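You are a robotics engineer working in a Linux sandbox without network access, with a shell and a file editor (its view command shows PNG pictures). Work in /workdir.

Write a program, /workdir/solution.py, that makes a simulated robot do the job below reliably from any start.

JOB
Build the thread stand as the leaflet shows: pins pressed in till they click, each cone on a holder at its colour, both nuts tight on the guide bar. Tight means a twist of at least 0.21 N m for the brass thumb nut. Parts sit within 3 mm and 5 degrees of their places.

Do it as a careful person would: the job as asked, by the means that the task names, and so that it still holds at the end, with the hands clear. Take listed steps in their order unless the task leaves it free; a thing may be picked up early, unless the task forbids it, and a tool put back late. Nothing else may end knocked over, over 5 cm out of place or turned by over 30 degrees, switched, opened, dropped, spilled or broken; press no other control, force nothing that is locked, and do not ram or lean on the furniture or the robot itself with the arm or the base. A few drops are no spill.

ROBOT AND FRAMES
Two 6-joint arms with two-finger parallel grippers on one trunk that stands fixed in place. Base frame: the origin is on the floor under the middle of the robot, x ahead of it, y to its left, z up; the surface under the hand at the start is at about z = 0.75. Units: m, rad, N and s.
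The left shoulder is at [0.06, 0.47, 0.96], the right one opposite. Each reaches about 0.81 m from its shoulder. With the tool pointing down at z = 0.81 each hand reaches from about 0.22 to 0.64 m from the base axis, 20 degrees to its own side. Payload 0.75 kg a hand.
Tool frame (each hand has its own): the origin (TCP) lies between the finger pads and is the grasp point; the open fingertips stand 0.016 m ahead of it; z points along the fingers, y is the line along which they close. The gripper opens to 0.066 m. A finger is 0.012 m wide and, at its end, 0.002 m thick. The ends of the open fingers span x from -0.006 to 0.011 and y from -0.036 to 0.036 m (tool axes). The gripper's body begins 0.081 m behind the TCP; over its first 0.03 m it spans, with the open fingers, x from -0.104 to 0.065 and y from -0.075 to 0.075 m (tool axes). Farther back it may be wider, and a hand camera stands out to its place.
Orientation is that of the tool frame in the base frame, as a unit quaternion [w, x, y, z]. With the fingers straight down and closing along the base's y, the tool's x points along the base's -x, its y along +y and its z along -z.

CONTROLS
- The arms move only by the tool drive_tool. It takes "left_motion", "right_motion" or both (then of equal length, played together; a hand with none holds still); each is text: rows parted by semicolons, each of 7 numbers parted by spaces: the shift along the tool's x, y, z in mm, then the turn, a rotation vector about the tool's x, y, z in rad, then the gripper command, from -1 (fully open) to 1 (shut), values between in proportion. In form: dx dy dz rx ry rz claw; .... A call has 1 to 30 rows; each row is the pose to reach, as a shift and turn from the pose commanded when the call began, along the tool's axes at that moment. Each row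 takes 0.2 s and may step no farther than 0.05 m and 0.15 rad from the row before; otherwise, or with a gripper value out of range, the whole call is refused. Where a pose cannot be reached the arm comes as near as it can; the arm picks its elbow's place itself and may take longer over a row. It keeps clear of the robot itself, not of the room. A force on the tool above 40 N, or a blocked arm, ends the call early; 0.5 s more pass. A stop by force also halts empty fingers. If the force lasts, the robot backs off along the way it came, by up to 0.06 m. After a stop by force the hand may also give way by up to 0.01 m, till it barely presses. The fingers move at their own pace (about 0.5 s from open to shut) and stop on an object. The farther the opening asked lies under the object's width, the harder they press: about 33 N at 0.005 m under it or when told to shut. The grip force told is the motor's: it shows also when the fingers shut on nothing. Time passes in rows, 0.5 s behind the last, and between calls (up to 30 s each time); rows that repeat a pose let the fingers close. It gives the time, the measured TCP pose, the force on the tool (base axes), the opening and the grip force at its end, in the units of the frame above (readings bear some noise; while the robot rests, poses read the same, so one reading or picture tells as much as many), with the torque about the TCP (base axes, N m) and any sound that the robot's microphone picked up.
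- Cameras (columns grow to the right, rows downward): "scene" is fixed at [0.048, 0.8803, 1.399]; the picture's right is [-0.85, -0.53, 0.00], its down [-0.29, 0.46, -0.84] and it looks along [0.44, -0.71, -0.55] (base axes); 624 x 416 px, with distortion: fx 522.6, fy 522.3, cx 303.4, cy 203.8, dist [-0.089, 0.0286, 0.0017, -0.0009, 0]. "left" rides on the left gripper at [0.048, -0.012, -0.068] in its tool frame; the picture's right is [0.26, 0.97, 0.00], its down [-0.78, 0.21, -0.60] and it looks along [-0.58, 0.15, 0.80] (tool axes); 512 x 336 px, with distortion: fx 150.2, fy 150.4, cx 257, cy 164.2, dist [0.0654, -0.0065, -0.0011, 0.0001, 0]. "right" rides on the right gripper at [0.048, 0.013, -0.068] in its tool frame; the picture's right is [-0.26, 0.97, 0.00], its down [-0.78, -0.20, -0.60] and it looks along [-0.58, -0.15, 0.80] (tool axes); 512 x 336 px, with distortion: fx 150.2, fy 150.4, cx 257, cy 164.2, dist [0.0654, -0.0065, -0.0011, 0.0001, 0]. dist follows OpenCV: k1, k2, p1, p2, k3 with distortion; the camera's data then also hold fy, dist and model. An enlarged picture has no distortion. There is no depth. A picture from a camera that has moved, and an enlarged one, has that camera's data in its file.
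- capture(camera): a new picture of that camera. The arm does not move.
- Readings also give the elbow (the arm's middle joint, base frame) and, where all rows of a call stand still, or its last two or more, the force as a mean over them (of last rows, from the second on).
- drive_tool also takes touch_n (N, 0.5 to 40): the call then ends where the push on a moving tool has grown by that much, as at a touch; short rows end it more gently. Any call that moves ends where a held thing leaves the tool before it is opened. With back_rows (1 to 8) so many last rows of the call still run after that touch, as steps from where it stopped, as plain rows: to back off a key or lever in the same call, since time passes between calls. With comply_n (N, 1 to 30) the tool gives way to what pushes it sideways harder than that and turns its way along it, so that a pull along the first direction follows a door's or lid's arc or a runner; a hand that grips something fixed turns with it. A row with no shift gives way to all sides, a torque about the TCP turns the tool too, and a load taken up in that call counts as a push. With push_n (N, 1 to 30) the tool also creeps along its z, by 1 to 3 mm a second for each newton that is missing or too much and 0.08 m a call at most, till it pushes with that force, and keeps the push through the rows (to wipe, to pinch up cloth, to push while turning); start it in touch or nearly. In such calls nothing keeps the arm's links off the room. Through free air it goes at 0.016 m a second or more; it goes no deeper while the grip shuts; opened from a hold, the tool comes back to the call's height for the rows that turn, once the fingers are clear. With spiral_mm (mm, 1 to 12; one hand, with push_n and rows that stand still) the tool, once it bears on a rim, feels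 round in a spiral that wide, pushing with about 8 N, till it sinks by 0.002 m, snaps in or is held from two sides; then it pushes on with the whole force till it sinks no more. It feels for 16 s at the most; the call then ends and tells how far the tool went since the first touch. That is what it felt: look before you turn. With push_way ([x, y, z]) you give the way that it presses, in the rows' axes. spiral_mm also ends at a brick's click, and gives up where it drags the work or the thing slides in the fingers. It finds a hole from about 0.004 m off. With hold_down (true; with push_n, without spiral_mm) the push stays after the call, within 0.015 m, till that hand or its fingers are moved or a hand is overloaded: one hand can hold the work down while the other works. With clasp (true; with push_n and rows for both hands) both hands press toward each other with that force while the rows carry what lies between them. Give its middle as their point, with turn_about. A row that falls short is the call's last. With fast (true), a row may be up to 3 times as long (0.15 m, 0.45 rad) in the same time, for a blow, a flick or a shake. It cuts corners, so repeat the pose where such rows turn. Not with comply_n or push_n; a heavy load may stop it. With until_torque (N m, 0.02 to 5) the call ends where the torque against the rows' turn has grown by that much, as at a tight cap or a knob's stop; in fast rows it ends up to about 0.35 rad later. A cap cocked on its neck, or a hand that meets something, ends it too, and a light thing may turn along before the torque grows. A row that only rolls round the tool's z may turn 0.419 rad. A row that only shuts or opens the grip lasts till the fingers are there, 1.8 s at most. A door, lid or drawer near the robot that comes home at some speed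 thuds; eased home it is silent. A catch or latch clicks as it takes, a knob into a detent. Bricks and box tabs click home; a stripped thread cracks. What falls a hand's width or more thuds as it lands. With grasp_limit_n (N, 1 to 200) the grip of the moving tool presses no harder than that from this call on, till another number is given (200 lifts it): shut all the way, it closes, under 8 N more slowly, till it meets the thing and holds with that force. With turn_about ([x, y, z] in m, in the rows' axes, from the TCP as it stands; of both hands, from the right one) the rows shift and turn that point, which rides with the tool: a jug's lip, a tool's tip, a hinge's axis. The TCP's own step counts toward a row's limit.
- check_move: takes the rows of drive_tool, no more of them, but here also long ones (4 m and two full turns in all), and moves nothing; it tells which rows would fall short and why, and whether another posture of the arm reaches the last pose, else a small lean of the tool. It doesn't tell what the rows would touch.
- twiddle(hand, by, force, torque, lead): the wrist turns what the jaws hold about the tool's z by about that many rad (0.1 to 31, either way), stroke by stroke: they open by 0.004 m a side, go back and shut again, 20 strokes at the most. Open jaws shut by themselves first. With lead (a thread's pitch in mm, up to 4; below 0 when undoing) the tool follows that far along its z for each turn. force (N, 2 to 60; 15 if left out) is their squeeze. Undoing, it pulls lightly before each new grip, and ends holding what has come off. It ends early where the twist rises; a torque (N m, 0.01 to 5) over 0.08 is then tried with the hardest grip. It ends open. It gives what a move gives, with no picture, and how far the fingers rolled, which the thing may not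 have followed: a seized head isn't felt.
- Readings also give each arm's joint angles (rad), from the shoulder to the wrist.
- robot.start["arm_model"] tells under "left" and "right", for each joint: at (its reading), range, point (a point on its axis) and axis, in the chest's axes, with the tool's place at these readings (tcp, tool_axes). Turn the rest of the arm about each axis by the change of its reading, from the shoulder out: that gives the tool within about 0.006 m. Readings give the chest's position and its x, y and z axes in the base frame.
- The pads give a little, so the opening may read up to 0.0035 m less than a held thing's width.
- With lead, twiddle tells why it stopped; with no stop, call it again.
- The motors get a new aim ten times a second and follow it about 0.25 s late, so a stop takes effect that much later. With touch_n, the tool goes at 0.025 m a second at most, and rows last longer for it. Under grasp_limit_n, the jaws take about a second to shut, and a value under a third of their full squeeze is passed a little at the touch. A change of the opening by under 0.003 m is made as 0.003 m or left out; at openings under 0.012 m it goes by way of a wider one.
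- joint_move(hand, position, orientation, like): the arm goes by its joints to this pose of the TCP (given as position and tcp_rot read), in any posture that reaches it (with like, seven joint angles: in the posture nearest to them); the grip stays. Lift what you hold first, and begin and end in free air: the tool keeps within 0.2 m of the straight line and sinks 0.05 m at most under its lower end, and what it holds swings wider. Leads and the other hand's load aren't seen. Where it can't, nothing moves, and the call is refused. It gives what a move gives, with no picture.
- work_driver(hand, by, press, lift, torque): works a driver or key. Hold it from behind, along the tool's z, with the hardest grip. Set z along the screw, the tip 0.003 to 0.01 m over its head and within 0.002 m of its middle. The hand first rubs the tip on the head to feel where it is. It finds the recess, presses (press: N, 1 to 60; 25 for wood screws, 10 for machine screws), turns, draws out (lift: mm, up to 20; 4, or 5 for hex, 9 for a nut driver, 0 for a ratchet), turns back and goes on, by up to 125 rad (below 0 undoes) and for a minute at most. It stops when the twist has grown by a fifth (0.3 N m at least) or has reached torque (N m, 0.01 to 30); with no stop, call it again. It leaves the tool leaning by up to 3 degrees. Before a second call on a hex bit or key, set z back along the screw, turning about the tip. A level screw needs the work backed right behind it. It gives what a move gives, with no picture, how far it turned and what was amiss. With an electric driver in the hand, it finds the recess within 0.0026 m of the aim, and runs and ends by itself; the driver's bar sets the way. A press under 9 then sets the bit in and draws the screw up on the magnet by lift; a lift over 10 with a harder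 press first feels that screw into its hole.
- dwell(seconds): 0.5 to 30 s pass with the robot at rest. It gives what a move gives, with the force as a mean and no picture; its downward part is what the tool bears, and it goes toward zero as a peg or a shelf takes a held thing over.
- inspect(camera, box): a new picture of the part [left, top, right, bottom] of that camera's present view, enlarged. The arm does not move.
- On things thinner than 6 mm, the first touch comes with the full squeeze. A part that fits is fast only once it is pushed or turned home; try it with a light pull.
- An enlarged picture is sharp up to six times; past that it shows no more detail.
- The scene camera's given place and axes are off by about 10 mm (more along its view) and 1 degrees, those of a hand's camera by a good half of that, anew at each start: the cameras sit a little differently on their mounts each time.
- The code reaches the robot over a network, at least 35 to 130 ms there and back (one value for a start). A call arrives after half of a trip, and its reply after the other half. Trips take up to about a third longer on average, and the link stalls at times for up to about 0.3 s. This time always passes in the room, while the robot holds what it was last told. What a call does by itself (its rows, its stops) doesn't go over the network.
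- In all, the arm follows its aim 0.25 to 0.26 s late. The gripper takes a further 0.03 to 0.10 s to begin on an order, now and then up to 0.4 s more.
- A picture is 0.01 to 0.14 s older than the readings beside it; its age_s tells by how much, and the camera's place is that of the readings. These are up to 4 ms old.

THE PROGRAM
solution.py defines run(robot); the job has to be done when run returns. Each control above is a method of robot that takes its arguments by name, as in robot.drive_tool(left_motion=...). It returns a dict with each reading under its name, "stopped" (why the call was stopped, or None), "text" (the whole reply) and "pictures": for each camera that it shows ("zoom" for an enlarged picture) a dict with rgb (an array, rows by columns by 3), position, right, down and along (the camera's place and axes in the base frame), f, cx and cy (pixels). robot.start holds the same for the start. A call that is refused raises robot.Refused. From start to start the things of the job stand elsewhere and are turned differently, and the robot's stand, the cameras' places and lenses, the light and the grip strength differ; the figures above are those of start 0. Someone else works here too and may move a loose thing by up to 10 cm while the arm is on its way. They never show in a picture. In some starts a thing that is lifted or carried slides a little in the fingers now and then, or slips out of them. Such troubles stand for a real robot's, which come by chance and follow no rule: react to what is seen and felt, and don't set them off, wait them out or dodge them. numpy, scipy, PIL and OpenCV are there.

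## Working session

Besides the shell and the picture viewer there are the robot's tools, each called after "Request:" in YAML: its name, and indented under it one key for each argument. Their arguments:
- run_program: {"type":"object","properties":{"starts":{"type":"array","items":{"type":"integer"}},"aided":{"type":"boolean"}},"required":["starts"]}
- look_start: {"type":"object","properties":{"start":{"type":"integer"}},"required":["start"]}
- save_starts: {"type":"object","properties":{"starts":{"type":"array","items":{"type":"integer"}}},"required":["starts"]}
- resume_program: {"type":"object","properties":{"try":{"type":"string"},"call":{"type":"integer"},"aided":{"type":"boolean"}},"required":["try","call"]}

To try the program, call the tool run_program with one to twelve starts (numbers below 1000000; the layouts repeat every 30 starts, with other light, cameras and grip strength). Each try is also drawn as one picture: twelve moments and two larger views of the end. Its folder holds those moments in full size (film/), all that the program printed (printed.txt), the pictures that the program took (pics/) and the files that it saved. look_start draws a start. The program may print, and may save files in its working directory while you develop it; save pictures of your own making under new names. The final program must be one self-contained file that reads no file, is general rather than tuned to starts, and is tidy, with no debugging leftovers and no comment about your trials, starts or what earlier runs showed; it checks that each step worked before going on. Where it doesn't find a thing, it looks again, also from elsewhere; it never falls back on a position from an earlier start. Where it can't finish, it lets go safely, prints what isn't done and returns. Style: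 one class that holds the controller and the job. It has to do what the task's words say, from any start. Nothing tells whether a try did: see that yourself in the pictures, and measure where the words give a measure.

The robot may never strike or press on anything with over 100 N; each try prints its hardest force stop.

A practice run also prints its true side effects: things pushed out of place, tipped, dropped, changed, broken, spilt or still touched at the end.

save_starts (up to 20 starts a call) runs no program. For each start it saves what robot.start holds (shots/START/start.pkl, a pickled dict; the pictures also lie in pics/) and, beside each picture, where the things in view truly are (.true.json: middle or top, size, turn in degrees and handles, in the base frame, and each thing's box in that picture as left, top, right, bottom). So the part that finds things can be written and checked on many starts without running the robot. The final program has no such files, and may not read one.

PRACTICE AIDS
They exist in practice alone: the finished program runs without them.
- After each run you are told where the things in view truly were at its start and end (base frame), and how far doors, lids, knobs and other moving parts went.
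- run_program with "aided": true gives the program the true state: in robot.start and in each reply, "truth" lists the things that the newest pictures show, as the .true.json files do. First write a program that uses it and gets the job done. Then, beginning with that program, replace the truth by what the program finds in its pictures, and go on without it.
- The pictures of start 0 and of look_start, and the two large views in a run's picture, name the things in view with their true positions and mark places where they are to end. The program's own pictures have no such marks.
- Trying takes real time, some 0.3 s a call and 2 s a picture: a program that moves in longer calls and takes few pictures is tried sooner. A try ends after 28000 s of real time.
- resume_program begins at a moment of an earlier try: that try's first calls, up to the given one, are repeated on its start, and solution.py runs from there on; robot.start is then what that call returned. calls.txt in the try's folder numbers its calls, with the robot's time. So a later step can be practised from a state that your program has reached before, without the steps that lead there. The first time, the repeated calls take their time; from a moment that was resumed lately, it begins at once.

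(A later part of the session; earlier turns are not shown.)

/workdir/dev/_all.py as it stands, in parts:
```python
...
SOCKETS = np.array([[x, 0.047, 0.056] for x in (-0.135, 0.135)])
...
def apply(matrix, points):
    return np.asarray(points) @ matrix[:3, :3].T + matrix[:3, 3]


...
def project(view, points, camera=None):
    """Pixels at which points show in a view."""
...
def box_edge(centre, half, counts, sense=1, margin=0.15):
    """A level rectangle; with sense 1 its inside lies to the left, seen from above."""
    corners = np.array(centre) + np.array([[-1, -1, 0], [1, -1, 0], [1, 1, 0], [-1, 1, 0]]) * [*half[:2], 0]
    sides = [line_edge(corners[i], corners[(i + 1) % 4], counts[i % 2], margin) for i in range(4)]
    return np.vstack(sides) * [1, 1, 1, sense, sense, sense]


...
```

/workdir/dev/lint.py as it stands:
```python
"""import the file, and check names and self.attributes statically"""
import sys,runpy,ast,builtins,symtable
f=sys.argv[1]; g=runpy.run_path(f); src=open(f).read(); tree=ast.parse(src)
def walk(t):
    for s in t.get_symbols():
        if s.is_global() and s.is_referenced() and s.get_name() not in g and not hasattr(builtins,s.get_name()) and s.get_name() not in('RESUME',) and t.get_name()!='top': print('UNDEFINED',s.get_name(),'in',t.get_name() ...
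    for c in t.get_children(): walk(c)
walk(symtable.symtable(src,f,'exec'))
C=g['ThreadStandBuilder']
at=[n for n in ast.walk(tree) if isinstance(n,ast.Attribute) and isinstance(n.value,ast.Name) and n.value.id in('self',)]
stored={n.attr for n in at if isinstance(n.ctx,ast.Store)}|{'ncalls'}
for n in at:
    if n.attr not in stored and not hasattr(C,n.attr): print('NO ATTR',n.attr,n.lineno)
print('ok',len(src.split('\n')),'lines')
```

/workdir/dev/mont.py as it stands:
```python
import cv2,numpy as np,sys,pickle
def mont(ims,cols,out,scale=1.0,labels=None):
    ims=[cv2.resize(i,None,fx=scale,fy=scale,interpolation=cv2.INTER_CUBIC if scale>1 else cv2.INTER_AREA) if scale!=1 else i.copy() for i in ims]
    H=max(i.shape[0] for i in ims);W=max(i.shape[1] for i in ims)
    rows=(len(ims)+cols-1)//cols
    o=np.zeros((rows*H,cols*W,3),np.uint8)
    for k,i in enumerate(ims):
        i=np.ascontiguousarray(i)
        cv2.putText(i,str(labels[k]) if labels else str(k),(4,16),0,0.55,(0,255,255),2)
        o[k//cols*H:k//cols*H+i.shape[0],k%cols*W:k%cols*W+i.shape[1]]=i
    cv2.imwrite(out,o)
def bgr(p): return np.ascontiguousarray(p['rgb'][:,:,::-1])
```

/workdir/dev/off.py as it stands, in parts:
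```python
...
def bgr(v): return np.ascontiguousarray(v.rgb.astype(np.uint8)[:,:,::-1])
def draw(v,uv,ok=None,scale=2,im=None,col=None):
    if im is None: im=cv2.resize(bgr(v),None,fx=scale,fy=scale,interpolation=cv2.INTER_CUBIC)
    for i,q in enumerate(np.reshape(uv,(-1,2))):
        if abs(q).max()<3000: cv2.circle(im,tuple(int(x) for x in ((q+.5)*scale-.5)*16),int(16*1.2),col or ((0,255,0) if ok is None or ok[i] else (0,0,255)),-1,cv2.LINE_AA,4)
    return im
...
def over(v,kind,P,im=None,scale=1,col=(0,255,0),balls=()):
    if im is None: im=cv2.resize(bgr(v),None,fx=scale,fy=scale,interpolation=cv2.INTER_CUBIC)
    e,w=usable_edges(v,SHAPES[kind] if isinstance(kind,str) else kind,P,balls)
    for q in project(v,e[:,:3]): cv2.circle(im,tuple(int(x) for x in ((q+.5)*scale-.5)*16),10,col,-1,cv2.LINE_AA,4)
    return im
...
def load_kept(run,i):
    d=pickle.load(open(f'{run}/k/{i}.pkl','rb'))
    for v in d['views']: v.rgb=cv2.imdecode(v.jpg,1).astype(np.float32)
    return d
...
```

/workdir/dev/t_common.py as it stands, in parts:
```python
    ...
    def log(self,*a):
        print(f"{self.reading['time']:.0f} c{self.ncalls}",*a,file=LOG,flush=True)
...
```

View /workdir/v.png

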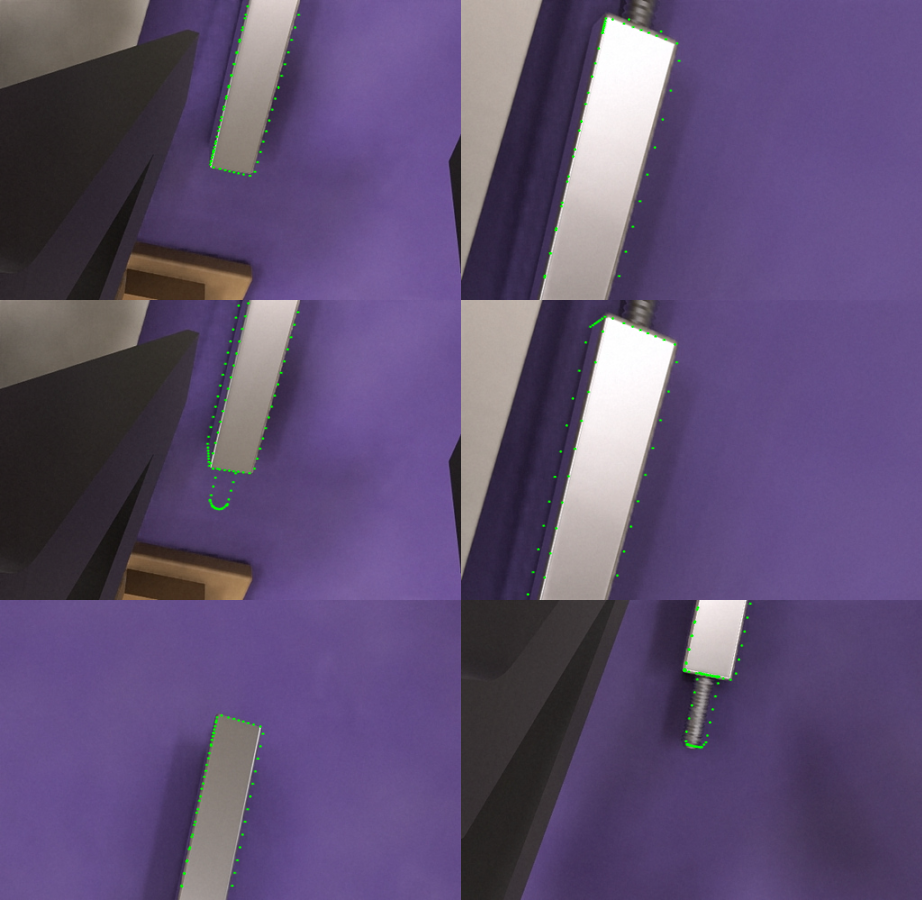

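```bash
cd /workdir && sed -n '1,60p' runs/076_start339/log.txt | grep ' c5[2-4][0-9] ' | grep -v 'base n' | cut -c1-125 | tail -19; cd dev; cat > vf3.py <<'E'
from off import *
run,ids=sys.argv[1],sys.argv[2:]
ims=[]
for i in ids:
    d=load_kept(run,i); kind,guess,frame,spread,balls,f=d['fit']; v=d['views'][-1]
    raw=cv2.resize(bgr(v),None,fx=1,fy=1); im=over(v,kind,f.pose,im=raw,scale=1,balls=balls)
    b=load_kept(run,int(i)+1)['base'][-1]
    e=np.vstack([box_edge(s,h,(9,9)) for s in SOCKETS for h in ((0.014,0.014),(0.0073,0.0073))])
    im=draw(v,project(v,apply(b.pose,e[:,:3])),scale=1,im=im,col=(0,0,255)); ims.append(im[:230,60:460])
cv2.imwrite('/workdir/v.png',cv2.resize(np.vstack([np.hstack(ims[k:k+2]) for k in range(0,len(ims),2)]),None,fx=1.5,fy=1.5,interpolation=cv2.INTER_CUBIC))
E
python vf3.py ../runs/076_start339 194 196 226 228
```

```text
732 c520     grip [374.5 -485.7 878.6] F [2 -1 3] gap 0.0132
734 c521     move err [-0.6 -0.1 -0.4] [-0.2 0.1 0.3] F [-0 -0 -5] gap 0.0132
734 c522       #188 mast [374.0 -486.8 808.7] ax [0.3 0.4] yaw 90 sh 0.82 mv [1.3 -2.0 -0.0]
740 c523     travel right [0.347 0.105 0.968] [90 31 0] err [0.9 1.7 1.5] [0.5 -0.1 -0.0] F [-3 -4 1] gap 0.0132
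740 c526       #190 mast [347.8 108.5 844.6] ax [0.1 -1.2] yaw 90 sh 0.83 mv [-0.9 0.7 0.0]
740 c526      foot [7.1 10.1 37.5]
742 c527     move err [2.1 -0.8 -0.6] [-0.2 0.1 -0.2] F [-7 -10 -2] gap 0.0132
751 c536   FELT [350.7 107.0 930.0] F [5 7 11] gap 0.0132
752 c537     move err [-0.4 0.4 -2.6] [-0.0 0.0 -0.1] F [7 10 -1] gap 0.0132
752 c539       #192 mast [349.2 103.9 813.7] ax [-6.8 -5.5] yaw 90 sh 0.82 mv [-0.6 -4.4 -0.6]
752 c539      foot [9.5 5.0 6.5]
754 c540     move err [-0.7 -0.2 -0.7] [-0.2 -0.0 -0.1] F [5 10 -2] gap 0.0132
755 c543       #194 mast [346.7 104.7 809.2] ax [-6.9 -7.1] yaw 90 sh 0.89 mv [0.4 0.3 0.1]
755 c543      foot [7.1 6.0 2.1]
758 c546       #196 mast [340.0 96.8 808.3] ax [-7.4 -7.0] yaw 90 sh 0.86 mv [0.2 -2.1 -0.2]
758 c546      foot [0.4 -2.1 1.2]
760 c547     move err [1.0 0.2 -1.1] [-0.2 0.1 0.1] F [-6 -11 -2] gap 0.0132
760 c549       #198 mast [347.3 106.3 842.1] ax [0.1 -0.2] yaw 90 sh 0.85 mv [0.1 0.9 -0.0]
760 c549      foot [7.7 7.4 35.0]
```

View /workdir/v.png

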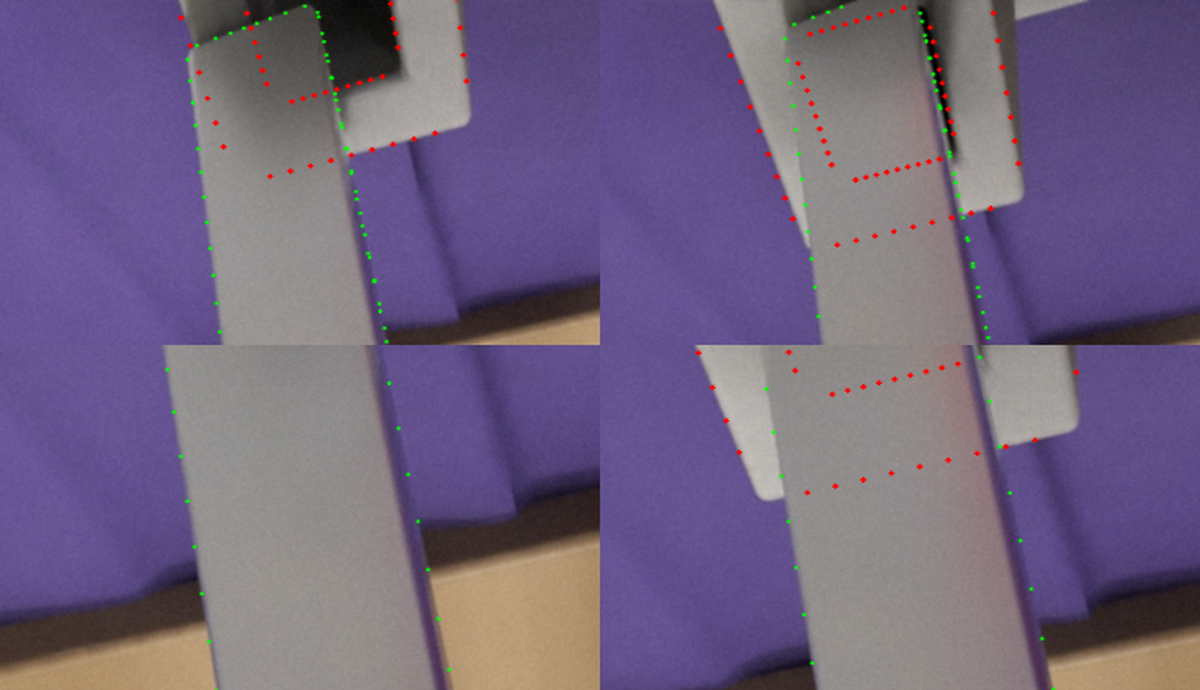

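```bash
cd /workdir && python - <<'E'
import re,glob,collections
res=collections.defaultdict(list)
for f in sorted(glob.glob('runs/0[4-7]*/log.txt')):
    cur=None
    for l in open(f):
        if 'ADVANCE' in l: cur=None
        m=re.search(r'LEG mast .* (left|right) grasp (\d+) \[(-?\d+) .* to (\d)',l)
        if m: cur=[f[5:8],0,0]; res[m.group(2)].append(cur)
        if cur and 'FELT' in l: cur[1]+=1
        if cur and 'LOWERED' in l: cur[2]=1
for k,v in res.items(): print(k,collections.Counter(n for _,n,ok in v if n), [(r,n) for r,n,ok in v if n>1])
E
grep -l 'pin \[.*ax \[-\?[1-5][0-9]\.[0-9] -\?[1-5][0-9]\.' runs/*/log.txt | tr '\n' ' '
```

```text
137 Counter({1: 46, 2: 3, 5: 1}) [('044', 5), ('044', 2), ('044', 2), ('044', 2)]
124 Counter({1: 8, 2: 3, 3: 3, 4: 2, 11: 1, 5: 1}) [('047', 2), ('047', 3), ('052', 2), ('053', 3), ('065', 3), ('065', 2), ('065', 4), ('068', 4), ('073', 11), ('076', 5)]
138 Counter() []
132 Counter({1: 6}) []
runs/059_start120/log.txt runs/060_start120/log.txt runs/061_start120/log.txt runs/061_start127/log.txt runs/068_start314/log.txt runs/069_start314/log.txt runs/070_start314/log.txt 
```

```bash
cd /workdir && python - <<'E'
import re,glob
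for f in sorted(glob.glob('runs/0[4-7]*/log.txt')):
    on=False; rows=[]
    L=open(f).read().split('\n')
    for i,l in enumerate(L):
        if 'ADVANCE' in l: on=False
        m=re.search(r'LEG mast .* (left|right) grasp (\d+) \[(-?\d+) .* to (\d) \[([^\]]*)',l)
        if m and m.group(2)=='124': on=True; n=0; where=m.group(1)[0]+' '+' '.join(x.split('.')[0] for x in m.group(5).split()[:2])
        if on and 'FELT' in l:
            n+=1
            if n>2: continue
            feet=[re.search(r'foot (.*)',x).group(1) for x in L[i:i+22] if ' foot ' in x][:3]
            mv=[re.search(r'ax (.*?\]).*mv (.*)',x).groups() for x in L[i:i+22] if ' mast [' in x and '#' in x][:3]
            if len(feet)==3: print(f[5:8],where,n,feet[1],feet[2],'ax',mv[2][0],'mv',mv[2][1])
E
```

```text
052 r 403 77 1 [5.0 6.7 2.3] [-1.6 -1.3 1.2] ax [-7.1 -6.6] mv [0.6 -2.6 -0.3]
052 r 403 77 2 [6.1 5.1 2.5] [-0.5 0.2 0.7] ax [-7.3 -8.3] mv [0.3 0.0 0.1]
053 r 375 73 1 [4.0 6.9 2.6] [-1.4 -2.7 1.2] ax [-5.2 -8.3] mv [0.3 -1.4 -0.2]
053 r 375 73 2 [4.8 6.3 3.5] [-2.0 -1.5 1.2] ax [-5.3 -8.7] mv [0.0 -0.6 -0.1]
065 r 351 95 1 [6.2 5.0 2.9] [-0.8 -0.2 1.0] ax [-7.4 -7.7] mv [0.3 0.5 0.1]
065 r 351 95 2 [5.7 6.8 2.6] [-1.0 -0.3 0.9] ax [-7.2 -7.7] mv [0.6 0.1 0.1]
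065 r 379 69 1 [5.4 7.2 2.6] [0.3 1.3 -2.4] ax [-7.5 -8.7] mv [1.1 2.0 0.5]
065 r 328 100 1 [6.9 4.3 2.2] [-0.2 -1.8 1.2] ax [-7.4 -7.3] mv [0.5 0.3 0.1]
065 r 328 100 2 [5.4 5.8 3.2] [-1.1 -0.3 0.7] ax [-7.3 -7.3] mv [-0.1 -0.0 -0.0]
065 r 381 76 1 [4.2 6.2 2.5] [-2.0 -2.1 0.7] ax [-6.4 -7.5] mv [0.6 -1.9 -0.2]
065 r 381 76 2 [3.8 6.6 3.4] [-1.4 -1.0 0.5] ax [-6.1 -8.2] mv [0.3 -0.8 -0.1]
065 r 381 76 1 [4.1 7.8 3.0] [-0.7 -0.3 0.8] ax [-6.7 -8.5] mv [0.8 -0.2 0.1]
067 r 381 76 1 [5.2 7.6 2.6] [0.4 -0.1 0.2] ax [-7.0 -7.9] mv [0.6 -0.4 0.1]
068 r 389 68 1 [6.8 5.0 4.3] [-2.1 -0.5 1.2] ax [-7.8 -7.6] mv [-0.3 -0.2 -0.1]
068 r 389 68 2 [4.7 6.8 3.4] [-2.0 1.3 1.1] ax [-7.7 -7.4] mv [0.1 -0.4 -0.0]
073 r 341 99 1 [5.8 5.8 3.0] [0.4 3.3 1.6] ax [-7.8 -9.2] mv [1.0 2.7 0.5]
073 r 341 99 2 [6.2 5.3 2.3] [-0.3 -1.1 1.5] ax [-7.3 -7.3] mv [0.6 -0.8 -0.0]
073 r 386 70 1 [7.5 5.7 2.3] [0.3 1.7 -2.3] ax [-8.0 -8.8] mv [1.3 2.8 0.6]
073 r 380 70 1 [3.1 7.6 2.8] [0.8 -0.2 -3.2] ax [-5.7 -10.1] mv [0.5 2.4 0.5]
076 r 341 99 1 [7.1 6.0 2.1] [0.4 -2.1 1.2] ax [-7.4 -7.0] mv [0.2 -2.1 -0.2]
076 r 341 99 2 [4.0 5.4 4.5] [-2.2 -3.4 1.4] ax [-7.2 -7.1] mv [0.1 -1.2 -0.1]
```

```bash
cd /workdir && wc -l src/*.py && cat mk.sh mkfinal.sh sumlog.sh && ls runs | tail -20
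```

```text
   275 src/a1_head.py
   219 src/a2_shapes.py
   111 src/a3_space.py
   222 src/a4_maps.py
   255 src/b_arm.py
   257 src/c_plan.py
   277 src/d0_survey.py
   480 src/d_handle.py
   121 src/e_base.py
   146 src/f_job.py
    12 src/z_run.py
  2375 total
#!/bin/bash
# usage: mk.sh dev/eN.py ["python settings"]
cd /workdir; (cat $(ls src/*.py | grep -v '/z') dev/t_common.py; echo "$2"; cat $1 dev/t_run.py) > solution.py; python3 dev/lint.py solution.py
#!/bin/bash
cd /workdir; cat src/*.py > solution.py; python3 dev/lint.py solution.py
#!/bin/bash
grep -h '!!\|LEG\|SITS\|STATION\|BASE\|LOSE\|FIND\|RAKE\|TIGHT\|reply' runs/$1/log.txt | grep -v snap | sed 's/ ax \[-\?0.0 -\?0.0\]//g; s/\.[0-9]\([] ]\)/\1/g' | cut -c1-170
067_start267
068_start302
068_start303
068_start305
068_start306
068_start311
068_start314
069_start314
070_start314
071_start306
072_start306
073_start332
073_start338
073_start339
073_start340
073_start342
073_start345
074_start345
075_start345
076_start339
```

```bash
cd /workdir && cat src/d_handle.py
```

```text
    # ---------------------------------------------------------------- close looks

    def close_view(self, arm, part, guess, margin, span=(0, 1)):
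        """A picture of the span of a part's height, as large as it can be."""
        shape = SHAPES[part.kind]
        edge, _ = usable_edges(self.lens(arm), shape, guess, self.balls([part]))
        level = apply(inverse(guess), edge[:, :3])[:, 2] / shape.height
        points = edge[(level > span[0] - 0.01) & (level < span[1] + 0.01), :3]
        return self.zoom(arm, points, margin) if len(points) > 8 else self.view(arm)

    def locate(self, arm, part, spread):
        """Measures where a part lies that is believed to be within about spread of its known pose."""
        view, middle = self.close_view(arm, part, part.pose, 0.004 + 2 * spread), middle_of(part.kind, part.pose)
        fallen = tilt_of(part.pose) > 0.5
        loose = fallen or part.kind in ("holder", "cone")
        lying_rod, frame = fallen and part.kind in RODS, pose(place=middle)
        sink = 0.001 if lying_rod else min(spread, 0.004 if loose else 0.002)
        tries = [(spread, spread, sink, tilt, tilt, tilt + 0.01) for tilt in (0.01, 0.1)[:1 + loose]]
        if part.kind == "pin" and part.seat is not None:
            frame, tries = self.base @ pose(place=HOLES[part.seat]), [(0.001, 0.001, 0.002, 0.04, 0.04, 0)]
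        if part.kind == "mast" and part.seat is not None:
            frame, tries = self.base @ pose(place=SOCKETS[part.seat]), [(0.002, 0.002, 0.002, 0.015, 0.015, 0.02)]
        fits = [fit_shape([view], SHAPES[part.kind], part.pose, frame, six, self.balls([part])) for six in tries]
        fit = max(fits, key=lambda fit: fit.share + 0.05 * (fit is fits[0]) - 20 * buried(part.kind, fit.pose))
        if fit.share < (0.62 if lying_rod else KINDS[part.kind].sure):
            self.lose(part)
            part.sought_in_vain = part.sought_in_vain + (np.linalg.norm(GRID - middle[:2], axis=2) < 0.05)
            raise Setback(f"a {part.kind} is not where it was")
        part.pose = fit.pose

    def tell_ends(self, arm, part):
        """Makes sure which way round a fallen pin or mast lies, and how far along, from close pictures of its ends."""
        shape, middle, axis = SHAPES[part.kind], middle_of(part.kind, part.pose), part.pose[:3, 2]
        reach = 0.012 + 0.08 * shape.height
        views = [self.zoom(arm, end + np.outer((-reach, reach), axis), 0.008)
                 for end in apply(part.pose, (UP * 0, UP * shape.height))]
        spread = (0.001, 0.003, 0.06 * shape.height, 0.002 / shape.height, 0.001 / shape.height, 0.03)
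        same, turned = (fit_shape(views, shape, guess, pose(along_axis(axis), middle), spread, self.balls([part]))
                        for guess in (part.pose, rod_poses(part.kind, middle, axis)[1]))
        best = turned if turned.share > same.share + 0.07 else same
        if best.share > 0.6:
            part.pose = best.pose

    def look_in_hand(self, arm, views=None):
        """Measures how the held part lies between the fingers, and returns its pose."""
        part, tool = arm.held, self.tool(arm)
        guess, play, best = tool @ arm.in_hand, KINDS[part.kind].play, None
        views = views or [self.close_view(arm, part, guess, 0.008, (0, 0.6 if part.kind == "mast" else 1))]
        frame = tool @ pose(rotation([0, np.arctan2(arm.in_hand[0, 2], arm.in_hand[2, 2]), 0]))
        for slide, turn in ((0.0015, 1), (0.006, 4)):
            across, along = (0.0015, 0) if part.kind == "mast" else (slide, slide)
            spread = (across, 0.0007, along, play, turn * max(1.5 * play, 0.03), play)
            fit = fit_shape(views, HELD_SHAPES[part.kind], guess, frame, spread, self.balls())
            if best is None or fit.share > best.share + 0.06:
                best = fit
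            if best.share > 0.75:
                break
        if best.share > 0.45:
            arm.in_hand = inverse(tool) @ best.pose
        return tool @ arm.in_hand

    def screens(self, arm):
        """The balls that hide things from a hand's camera."""
        if arm.held is None:
            return self.balls()
        held = np.vstack([BALLS[arm.held.kind], (0, 0, 0, SHAPES[arm.held.kind].half_y[0])])
        return np.vstack([self.balls(), moved_balls(self.tool(arm) @ arm.in_hand, held)])

    def see_base(self, arm, near):
        """Takes the base to be where this camera sees it now, and returns the view."""
        view = self.view(arm)
        for doubt in (1, 2.5):
            fit = fit_base(view, flattened(self.base), pose(place=near),
                           doubt * np.array([0.003, 0.003, 0.002, 0.012, 0.012, 0.02]),
                           (10 * doubt, 6 * doubt, 4, 2, 2), self.screens(arm))
            if fit.count > 8 and fit.share > (0.25 if self.base_confirmed else 0.5):
                self.set_base(fit.pose)
                return view
            if fit.tried < 20:
                return view
        self.base_lost = True
        raise Setback("the base is not where it was")

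    def see_foot(self, arm, mouth):
        """Measures the held part's foot and the base round a mouth in one close picture."""
        spot, foot = apply(self.base, mouth), self.tool(arm) @ arm.in_hand
        view = self.zoom(arm, np.array([spot, *apply(foot, [(0, 0, 0), (0, 0, 0.04)])]), 0.018)
        if arm.held.kind == "pin":
            # The pin's top shows between the fingers, and tells how far it has slid in them.
            upper = self.zoom(arm, apply(foot, [(0, 0, 0.078), (0, 0, 0.086)]), 0.007)
            upper.fingers = np.zeros(upper.rgb.shape[:2], np.uint8)
        else:
            upper = self.view(arm)
        self.look_in_hand(arm, [upper, view])
        fit = fit_base(view, self.base, pose(place=spot), (0.001, 0.001, 0, 0, 0, 0.005), (8, 4, 3), self.screens(arm))
        if fit.count > 5:
            self.set_base(fit.pose)
        return view

    def see_stud(self, arm, tip):
        """Where a stud's tip truly is, in the base's frame."""
        guess = self.base @ pose(place=tip)
        view = self.zoom(arm, apply(guess, [(0, 0, 0), (0, 0, -0.012)]), 0.014)
        held = moved_balls(self.tool(arm) @ arm.in_hand, BALLS["nut"])
        fit = fit_shape([view], SHAPES["stud"], guess, guess, (0.002, 0.002, 0.0003, 0.003, 0.003, 0), held)
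        return apply(inverse(self.base), fit.pose[:3, 3]) if fit.share > 0.5 else tip

    # ---------------------------------------------------------------- taking and letting go

    def settle(self, arm, target, within=0.001, tries=2):
        """Moves to a pose, and again if it is not there, then aiming a little past it."""
        for again in range(tries):
            off = (self.tool(arm) - target)[:3, 3]
            if np.linalg.norm(off * [1, 1, 0.6]) > within:
                self.move(arm, shifted(target, -0.4 * bool(again) * np.clip(off, -0.004, 0.004)), step=0.015)

    def hover(self, arm, target, z):
        """A pose at the height z from which the camera sees what is to be taken at target."""
        back = 0.6 * (z - target[2, 3]) * target[:3, 2] * [1, 1, 0] / target[2, 2]
        return self.raised(arm, shifted(target, back), z)

    def take(self, part, leg):
        """Grasps a part as planned for a leg of its way, and lifts it free."""
        arm, grasp = leg.arm, leg.grasp
        kind, planned, balls = KINDS[part.kind], part.pose, moved_balls(part.pose, BALLS[part.kind])
        low = max((balls[:, 2] + balls[:, 3]).max() + 0.035, (planned @ grasp)[2, 3] + 0.05)
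        arm.opening = kind.opening
        with trying_hold(part, planned @ grasp):
            self.travel(arm, self.hover(arm, planned @ grasp, max(low, SAFE_HEIGHT + 0.018)))
        self.review(self.view(arm) if part.seat is None else self.see_base(arm, planned[:3, 3]))
        with trying_hold(part, planned @ grasp):
            self.locate(arm, part, 0.005)
            if part.kind in ("pin", "mast") and tilt_of(part.pose) > 0.5:
                self.tell_ends(arm, part)
            if low < SAFE_HEIGHT:
                self.move(arm, self.hover(arm, part.pose @ grasp, low))
                self.locate(arm, part, 0.002)
        if np.abs(to_twist(inverse(planned) @ part.pose) / [1, 1, 1, 12, 12, 12]).max() > 0.016:
            part.pose = settled(part.kind, part.pose)
            raise Setback(f"a {part.kind} lies otherwise than it seemed")
        target = part.pose @ grasp
        goal = shifted(target, UP * max(0.001 - tips_height(target, kind.opening), 0))
        with trying_hold(part, target):
            self.move(arm, self.hover(arm, goal, (low + goal[2, 3]) / 2), goal, step=0.014)
            self.settle(arm, goal)
            before = self.tool(arm)
            self.grip(arm, 0)
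            if not self.grips(arm, part.kind):
                raise Setback(f"the fingers have missed a {part.kind}")
            arm.in_hand = shifted(inverse(leg.square), apply(inverse(before), target[:3, 3]) * [1, 0, 1])
            self.lift(arm, part)
        self.look_in_hand(arm)

    def lift(self, arm, part):
        """Draws a gripped part up and free; out of a seat, along the seat's axis."""
        gripped = start = self.tool(arm)
        rise = KINDS[part.kind].rise
        if part.seat is not None:
            held, seat = start @ arm.in_hand, self.seat_stop(part.kind, part.seat).pose
            rise = KINDS[part.kind].depth + 0.014
            if tilt_of(held) < 0.15 and part.kind != "mast":
                start = self.holding(arm, flat_pose(*seat[:2, 3], heading(held), held[2, 3]))
        with suppress(Setback):
            self.move(arm, start, shifted(start, UP * rise), step=0.012)
        if not self.grips(arm, part.kind) or (self.tool(arm) - start)[2, 3] < rise - 0.01:
            self.lose(part)
            if self.grips(arm, part.kind):
                self.move(arm, gripped, step=0.012)
            raise Setback(f"a {part.kind} does not come up with the fingers")
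        arm.held, part.seat = part, None

    @staticmethod
    def holding(arm, place, above=0.0):
        """The tool's pose that puts the held part at a place, or so far above it."""
        return shifted(place, UP * above) @ inverse(arm.in_hand)

    def let_go(self, arm, opening, rise):
        """Eases off, opens the fingers and draws them up."""
        self.move(arm, self.tool(arm))
        if arm.held is not None:
            arm.held.pose, arm.held = self.tool(arm) @ arm.in_hand, None
        self.grip(arm, opening)
        self.move(arm, self.hover(arm, self.tool(arm), self.tool(arm)[2, 3] + rise), step=0.02)

    def set_down(self, arm, place):
        """Puts the held part on the table."""
        part = arm.held
        self.travel(arm, self.holding(arm, place, 0.03))
        self.look_in_hand(arm)
        self.move(arm, self.holding(arm, place, 0.01), step=0.012)
        with suppress(Setback):
            self.move(arm, self.holding(arm, place, -0.002), step=0.004)
        self.let_go(arm, KINDS[part.kind].opening, 0.06)
        part.pose = settled(part.kind, shifted(place, (part.pose - place)[:3, 3] * [1, 1, 0]))
        self.locate(arm, part, 0.003)
        part.pose = settled(part.kind, part.pose)

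    def dislodge(self, part):
        """Rakes a part that cannot be grasped where it lies towards more room, with the tips of the shut fingers."""
        balls, middle = moved_balls(part.pose, BALLS[part.kind]), middle_of(part.kind, part.pose)
        ways = ring_edge((0, 0, 0), 1, 16)[:, :3]
        room = least_room(self.table_room([part]), 0.04 * ways, balls, balls[:, 3])
        way = ways[(np.minimum(room, 0.05) + 0.1 * ways @ ((0.4, 0, 0) - middle)).argmax()]
        in_line = np.abs((balls[:, :3] - middle) @ np.cross(UP, way)) < balls[:, 3]
        behind = ((middle - balls[:, :3]) @ way + balls[:, 3])[in_line].max() - 0.0025
        yaws = np.arctan2(way[1], way[0]) + np.radians([-110, -90, -70, 70, 90, 110])
        arm, rot = self.upright_hand(part, middle - behind * way + UP * 0.03, 0, (0, 15, -15, 30), yaws)

        def tips_at(ahead, above):
            tips = middle_of(part.kind, part.pose) + (ahead - behind) * way + UP * above
            return pose(rot, tips - 0.016 * rot[:, 2])

        arm.opening = KINDS[part.kind].opening
        self.travel(arm, tips_at(0, 0.07))
        self.locate(arm, part, 0.004)
        self.grip(arm, 0)
        self.move(arm, tips_at(0, 0.03))
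        self.settle(arm, tips_at(0, 0.016))
        self.move(arm, tips_at(0, 0.003), tips_at(0.008, 0), tips_at(0.04, 0), step=0.004)
        self.move(arm, tips_at(0.034, 0), tips_at(0.034, 0.07))
        self.lose(part, middle + 0.04 * way)

    # ---------------------------------------------------------------- starting parts into their seats

    def peck(self, arm, target, depth):
        """Lifts the tool a little, brings it over target and lowers it lightly. Returns how far it sank."""
        here, heights = self.tool(arm), np.arange(0.005, -depth - 1e-4, -0.001)
        path = [shifted(here, UP * (target[2, 3] + 0.004 - here[2, 3]))] + [shifted(target, UP * z) for z in heights]
        self.follow(arm, path, pushes=np.r_[np.zeros(len(path) - 2), 1, 2])
        return target[2, 3] - self.tool(arm)[2, 3]

    def feel_down(self, arm, depth):
        """Lowers the tool a little at a time until it bears on something."""
        start, before = self.tool(arm), 0
        for z in np.arange(0.004, depth, 0.004):
            self.follow(arm, [shifted(start, -UP * (z - 0.002)), shifted(start, -UP * z)])
            sunk = (start - self.tool(arm))[2, 3]
            if z - sunk > 0.003 and sunk - before < 0.002 and (self.force(arm)[2] > 7 or z - sunk > 0.009):
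                return
            before = sunk
        raise Setback(f"the {arm.held.kind} meets nothing where it should")

    def enter_pin(self, arm, seat):
        """Pecks at a hole with the held pin, seeing each time by how much it has missed."""
        mouth = shifted(seat, UP * KINDS["pin"].depth)
        self.travel(arm, self.holding(arm, self.base @ mouth, 0.024))
        self.see_base(arm, apply(self.base, mouth[:3, 3]))
        self.see_foot(arm, mouth[:3, 3])
        self.move(arm, self.holding(arm, self.base @ mouth, 0.007))
        self.see_foot(arm, mouth[:3, 3])
        lead = np.zeros(3)
        for attempt in range(14):
            scatter = 0.0003 * SPIRAL[max(attempt - 3, 0)]
            self.peck(arm, shifted(self.holding(arm, self.base @ mouth), lead + scatter), 0.003)
            eye = self.see_foot(arm, mouth[:3, 3]).pose[:3, 3]
            foot, spot = apply(self.tool(arm), arm.in_hand[:3, 3]), apply(self.base, mouth[:3, 3])
            if self.clicked or (foot[2] < spot[2] - 0.0014 and np.linalg.norm((foot - spot)[:2]) < 0.0025):
                return
            lead -= 0.5 * (eye + (foot - eye) * (spot[2] - eye[2]) / (foot[2] - eye[2]) - spot - scatter)
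        raise Setback("a pin does not find its hole")

    def enter_over(self, arm, seat):
        """Starts the held holder or cone over a pin, or the held nut over a stud.

        Pins and studs have play, so after a miss every other peck aims where the hand may have dragged the tip.
        """
        kind = arm.held.kind
        tip = shifted(seat, UP * KINDS[kind].depth)
        self.travel(arm, self.holding(arm, self.base @ tip, 0.034 if kind == "nut" else 0.014))
        self.see_base(arm, apply(self.base, tip[:3, 3]))
        self.look_in_hand(arm)
        if kind == "nut":
            tip[:3, 3] = self.see_stud(arm, tip[:3, 3])
        self.settle(arm, self.holding(arm, self.base @ tip, 0.007), 0.0012)
        in_hand, drags = arm.in_hand, []
        for attempt in range(20):
            offset = 0.001 * SPIRAL[attempt // 2] + (np.mean(drags, 0) if attempt % 2 else 0)
            target = shifted(self.holding(arm, self.base @ tip), offset)
            self.peck(arm, target, 0.006)
            drags.append((self.tool(arm) - target)[:3, 3] * [1, 1, 0])
            held = self.look_in_hand(arm)
            if (held - self.base @ tip)[2, 3] < -0.003 and tilt_of(held) < 0.2:
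                return
            if tilt_of(inverse(in_hand) @ arm.in_hand) > 0.45:
                break
        raise Setback(f"a {kind} does not go on")

    def enter_mast(self, arm, seat):
        """Dips one corner of the held mast into a socket, draws it to the walls, and rights the mast."""
        mouth, offset = seat[:3, 3] + UP * KINDS["mast"].depth, np.zeros(3)
        towards = np.sign(apply(inverse(self.base @ pose(place=mouth)), arm.points[1])) * [1, 1, 0]

        def leaning(degrees, short, z):
            rot = rotation(np.cross(UP, towards) * np.radians(degrees))
            foot = mouth + offset + towards * (0.0073 - short / 1000) + UP * z / 1000 - rot @ (towards * 0.007)
            return self.holding(arm, self.base @ pose(rot @ seat[:3, :3], foot))

        def sunk(degrees):
            return leaning(degrees, 0, 0)[2, 3] - self.tool(arm)[2, 3]

        self.travel(arm, leaning(0, 7, 36))
        self.see_base(arm, apply(self.base, mouth))
        for offset in towards * np.array([[0, 0, 0], [2, 2, 0], [-2, -2, 0], [2, -2, 0], [-2, 2, 0]]) / 1000:
            self.see_foot(arm, mouth)
            self.move(arm, leaning(0, 7, 30))
            self.feel_down(arm, 0.06)
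            arm.in_hand = arm.in_hand @ pose(place=UP * (leaning(0, 7, 0) - self.tool(arm))[2, 3])
            self.move(arm, leaning(0, 7, 8), leaning(7, 10, 8))
            self.see_foot(arm, mouth)
            self.move(arm, leaning(7, 10, 6))
            self.follow(arm, [leaning(7, 2.5 + 2 * z, z) for z in (3.5, 3, 2.5, 2)])
            self.see_foot(arm, mouth)
            dip = (*np.arange(1, -2.6, -0.5), -3.5, -4.5, -5.5, -6)
            self.follow(arm, [leaning(7, max(2.5 + 2 * z, -2.4), z) for z in dip])
            self.see_foot(arm, mouth)
            if sunk(7) > 0.0012:
                self.follow(arm, [leaning(7 * (1 - t), 2 * t - 1.7, -6 - 6 * t) for t in np.linspace(0.1, 1, 10)])
                if sunk(0) > 0.007:
                    return
            self.move(arm, shifted(self.tool(arm), UP * 0.02), leaning(0, 7, 36))
        raise Setback("a mast does not go into its socket")

    def enter_bar(self, arm, seat):
        """Pecks with the held bar until one of its holes is on a stud, and swings it about that one to the other.

        The bar pivots between the pads, so the tool sinks by half a stud's length with each end that goes on.
        """
        length = KINDS["bar"].depth
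        self.travel(arm, self.holding(arm, self.base @ seat, length + 0.02))
        self.look_in_hand(arm)
        in_hand = arm.in_hand

        def ends_on(ends, known):
            along = unit(ends[1] - ends[0])
            rot = np.c_[along, np.cross(UP, along), UP] @ seat[:3, :3]
            level = self.base @ pose(rot, ends.mean(0)) @ inverse(in_hand)
            if self.peck(arm, shifted(level, -UP * known * length / 2), 0.006) > 0.003:
                self.feel_down(arm, length + 0.012)
            return round(2 * (level - self.tool(arm))[2, 3] / length - 0.1)

        tips = SEATS["nut"] + UP * KINDS["nut"].depth
        for offset in 0.0013 * SPIRAL:
            ends = tips + offset * [[1, 1, 0], [1, -1, 0]]
            count = ends_on(ends, 0)
            if count > 0:
                break
        if count == 1:
            lying = inverse(self.base) @ self.look_in_hand(arm) @ pose(seat[:3, :3].T)
            high, arm.in_hand = int(lying[2, 0] > 0), in_hand
            for across in (0, 2, -2, 4, -4, 1, -1, 3, -3, 5.5, -5.5, 7, -7):
                if count < 2:
                    ends[high, 1] = tips[high, 1] + across / 1000
                    count = ends_on(ends, 1)
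        if count < 2:
            raise Setback("the bar does not go on the studs")

    # ---------------------------------------------------------------- bringing parts home

    def lower(self, arm, seat):
        """Slides the held part down to its seat."""
        if arm.held.kind == "cone":
            self.move(arm, self.holding(arm, self.base @ seat, 0.012), step=0.012)
            self.see_base(arm, apply(self.base, seat[:3, 3]))
            self.look_in_hand(arm)
            self.settle(arm, self.holding(arm, self.base @ seat, 0.004), 0.0008, 3)
        if arm.held.kind == "mast":
            # A mast that jams half way in slides home by itself once it is let go.
            self.move(arm, self.holding(arm, self.base @ seat, 0.016), step=0.008)
            if (self.tool(arm) - self.holding(arm, self.base @ seat))[2, 3] < 0.022:
                return self.move(arm, self.holding(arm, self.base @ seat, -0.003), step=0.008)
        for beyond in (0.003, 0.008):
            self.move(arm, self.holding(arm, self.base @ seat, -beyond), step=0.008)
            if (self.tool(arm) - self.holding(arm, self.base @ seat))[2, 3] < 0.001 + beyond / 2:
                return
        raise Setback(f"a {arm.held.kind} sticks above its seat")

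    def press(self, arm, target, hardest, floor):
        """Pushes down ever harder, circling over target, till it clicks or the tool is down to floor above target."""
        lead, push, ramp = np.zeros(3), 4, int(hardest / 4)
        with suppress(Setback):
            for step in range(2 * ramp + 2):
                off = (self.tool(arm) - target)[:3, 3]
                if self.clicked or off[2] < floor:
                    break
                lead -= 0.6 * (off * [1, 1, 0] - 0.0006 * SPIRAL[max(step - ramp, 0)])
                push += np.clip(1.2 * (hardest - self.force(arm)[2]), -4, 5)
                self.follow(arm, [shifted(target, lead + UP * off[2])] * 2, pushes=[push] * 2)

    def stick_in(self, arm, seat, final):
        """Pushes the held pin into its hole, so far that it stands by itself, or further if final."""
        home = self.holding(arm, self.base @ seat)
        self.press(arm, home, *((12, 0) if final else (6, 0.005)))
        if not self.clicked:
            self.see_foot(arm, seat[:3, 3] + UP * KINDS["pin"].depth)
            if self.tool(arm)[2, 3] - min(home[2, 3], self.holding(arm, self.base @ seat)[2, 3]) > 0.007:
                raise Setback("a pin does not go into its hole")

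    def upright_hand(self, part, spot, gap, leans, yaws=np.arange(24) * np.pi / 12):
        """The arm and the turn of its hand that best bring the fingers down on a spot of a part."""
        turns = list(product(yaws, np.radians(leans)))
        tools, costs = np.array([pose(hand_rotation(*turn), spot) for turn in turns]), []
        for arm in self.arms.values():
            change = [np.linalg.norm(rotvec(inverse(self.tool(arm)) @ tool)) for tool in tools]
            costs.append(self.tool_costs(arm, tools, gap, self.balls([part]), 0.035) + 0.3 * np.array(change)
                         + (np.array(turns)[:, 1] / 0.2) ** 2 + arm.parked)
        hand, turn = np.unravel_index(np.argmin(costs), np.shape(costs))
        if np.isinf(costs[hand][turn]):
            raise Unfinished(f"a {part.kind} is out of reach")
        return self.arms[HANDS[hand]], tools[turn, :3, :3]

    def press_pin(self, part):
        """Presses a pin home with the tips of the shut fingers."""
        height = UP * SHAPES["pin"].height
        arm, rot = self.upright_hand(part, apply(part.pose, height) + UP * 0.016, 0, (0, 10, 20, 30))
        tip = rot @ [np.clip(-20 * rot[2, 0], -1, 1) * 0.005, 0, 0.016]
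        arm.opening = KINDS["pin"].opening
        self.travel(arm, pose(rot, apply(part.pose, height) - tip + UP * 0.022))
        self.see_base(arm, part.pose[:3, 3])
        self.locate(arm, part, 0.003)
        self.grip(arm, 0)
        touch, seat = pose(rot, apply(part.pose, height) - tip), self.seat_stop("pin", part.seat).pose
        self.move(arm, shifted(touch, UP * 0.004), step=0.01)
        self.settle(arm, shifted(touch, UP * 0.004), 0.0015)
        self.follow(arm, [shifted(touch, UP * 0.002), touch, touch], pushes=[0, 4, 8])
        self.press(arm, pose(rot, apply(seat, height) - tip), 32, -0.008)
        part.done = self.clicked
        if part.done:
            part.pose = seat
        self.move(arm, self.tool(arm), shifted(touch, UP * 0.03), step=0.015)
        if not part.done:
            self.lose(part)
            raise Setback("a pin does not click home")

    def twist(self, arm, patience):
        """Grips a nut hard and turns it on in small steps, till it is tight or still runs free after so many.

        Returns the twist.
        """
        self.grip(arm, 0)
        for step in range(patience + 10):
            self.roll(arm, 0.045)
            twist = self.reading[arm.hand + "_moment"][2]
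            if twist > TIGHT or (step >= patience and twist < FREE):
                break
        return twist

    def tighten(self, part):
        """Spins a nut down its stud with a light grip, stroke by stroke, and twists it tight."""
        seat, opening = SEATS["nut"][part.seat], 0.038
        arm, rot = self.upright_hand(part, apply(self.base, seat + UP * 0.025), opening, (0,))
        arm.opening, twist, resists, patience = opening, 0, False, 4

        def centre(within):
            upright = hand_rotation(tool_angles(self.tool(arm))[0])
            self.settle(arm, pose(upright, part.pose[:3, 3] + UP * 0.021), within, 3)

        self.travel(arm, pose(rot, part.pose[:3, 3] + UP * 0.055))
        self.see_base(arm, part.pose[:3, 3])
        self.locate(arm, part, 0.003)
        for _ in range(20):
            self.roll(arm, -2.7 - self.wound(arm))
            self.locate(arm, part, 0.002)
            above = apply(inverse(self.base), part.pose[:3, 3])[2] - seat[2]
            if twist > TIGHT:
                part.done, part.twist = above < 0.003, twist
                break
            centre(0.0013)
            if resists:
                twist = self.twist(arm, patience)
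                resists, patience = twist > FREE, min(patience + 12, 52)
            else:
                self.grip(arm, 0, force=7)
                resists = self.roll(arm, 4.9, until_torque=0.06) or above < 0.001
            self.grip(arm, opening)
            centre(0.004)
        self.move(arm, shifted(self.tool(arm), UP * 0.04))
        self.roll(arm, -self.wound(arm))
        if not part.done:
            raise Setback("a nut does not come tight on the bar")
```

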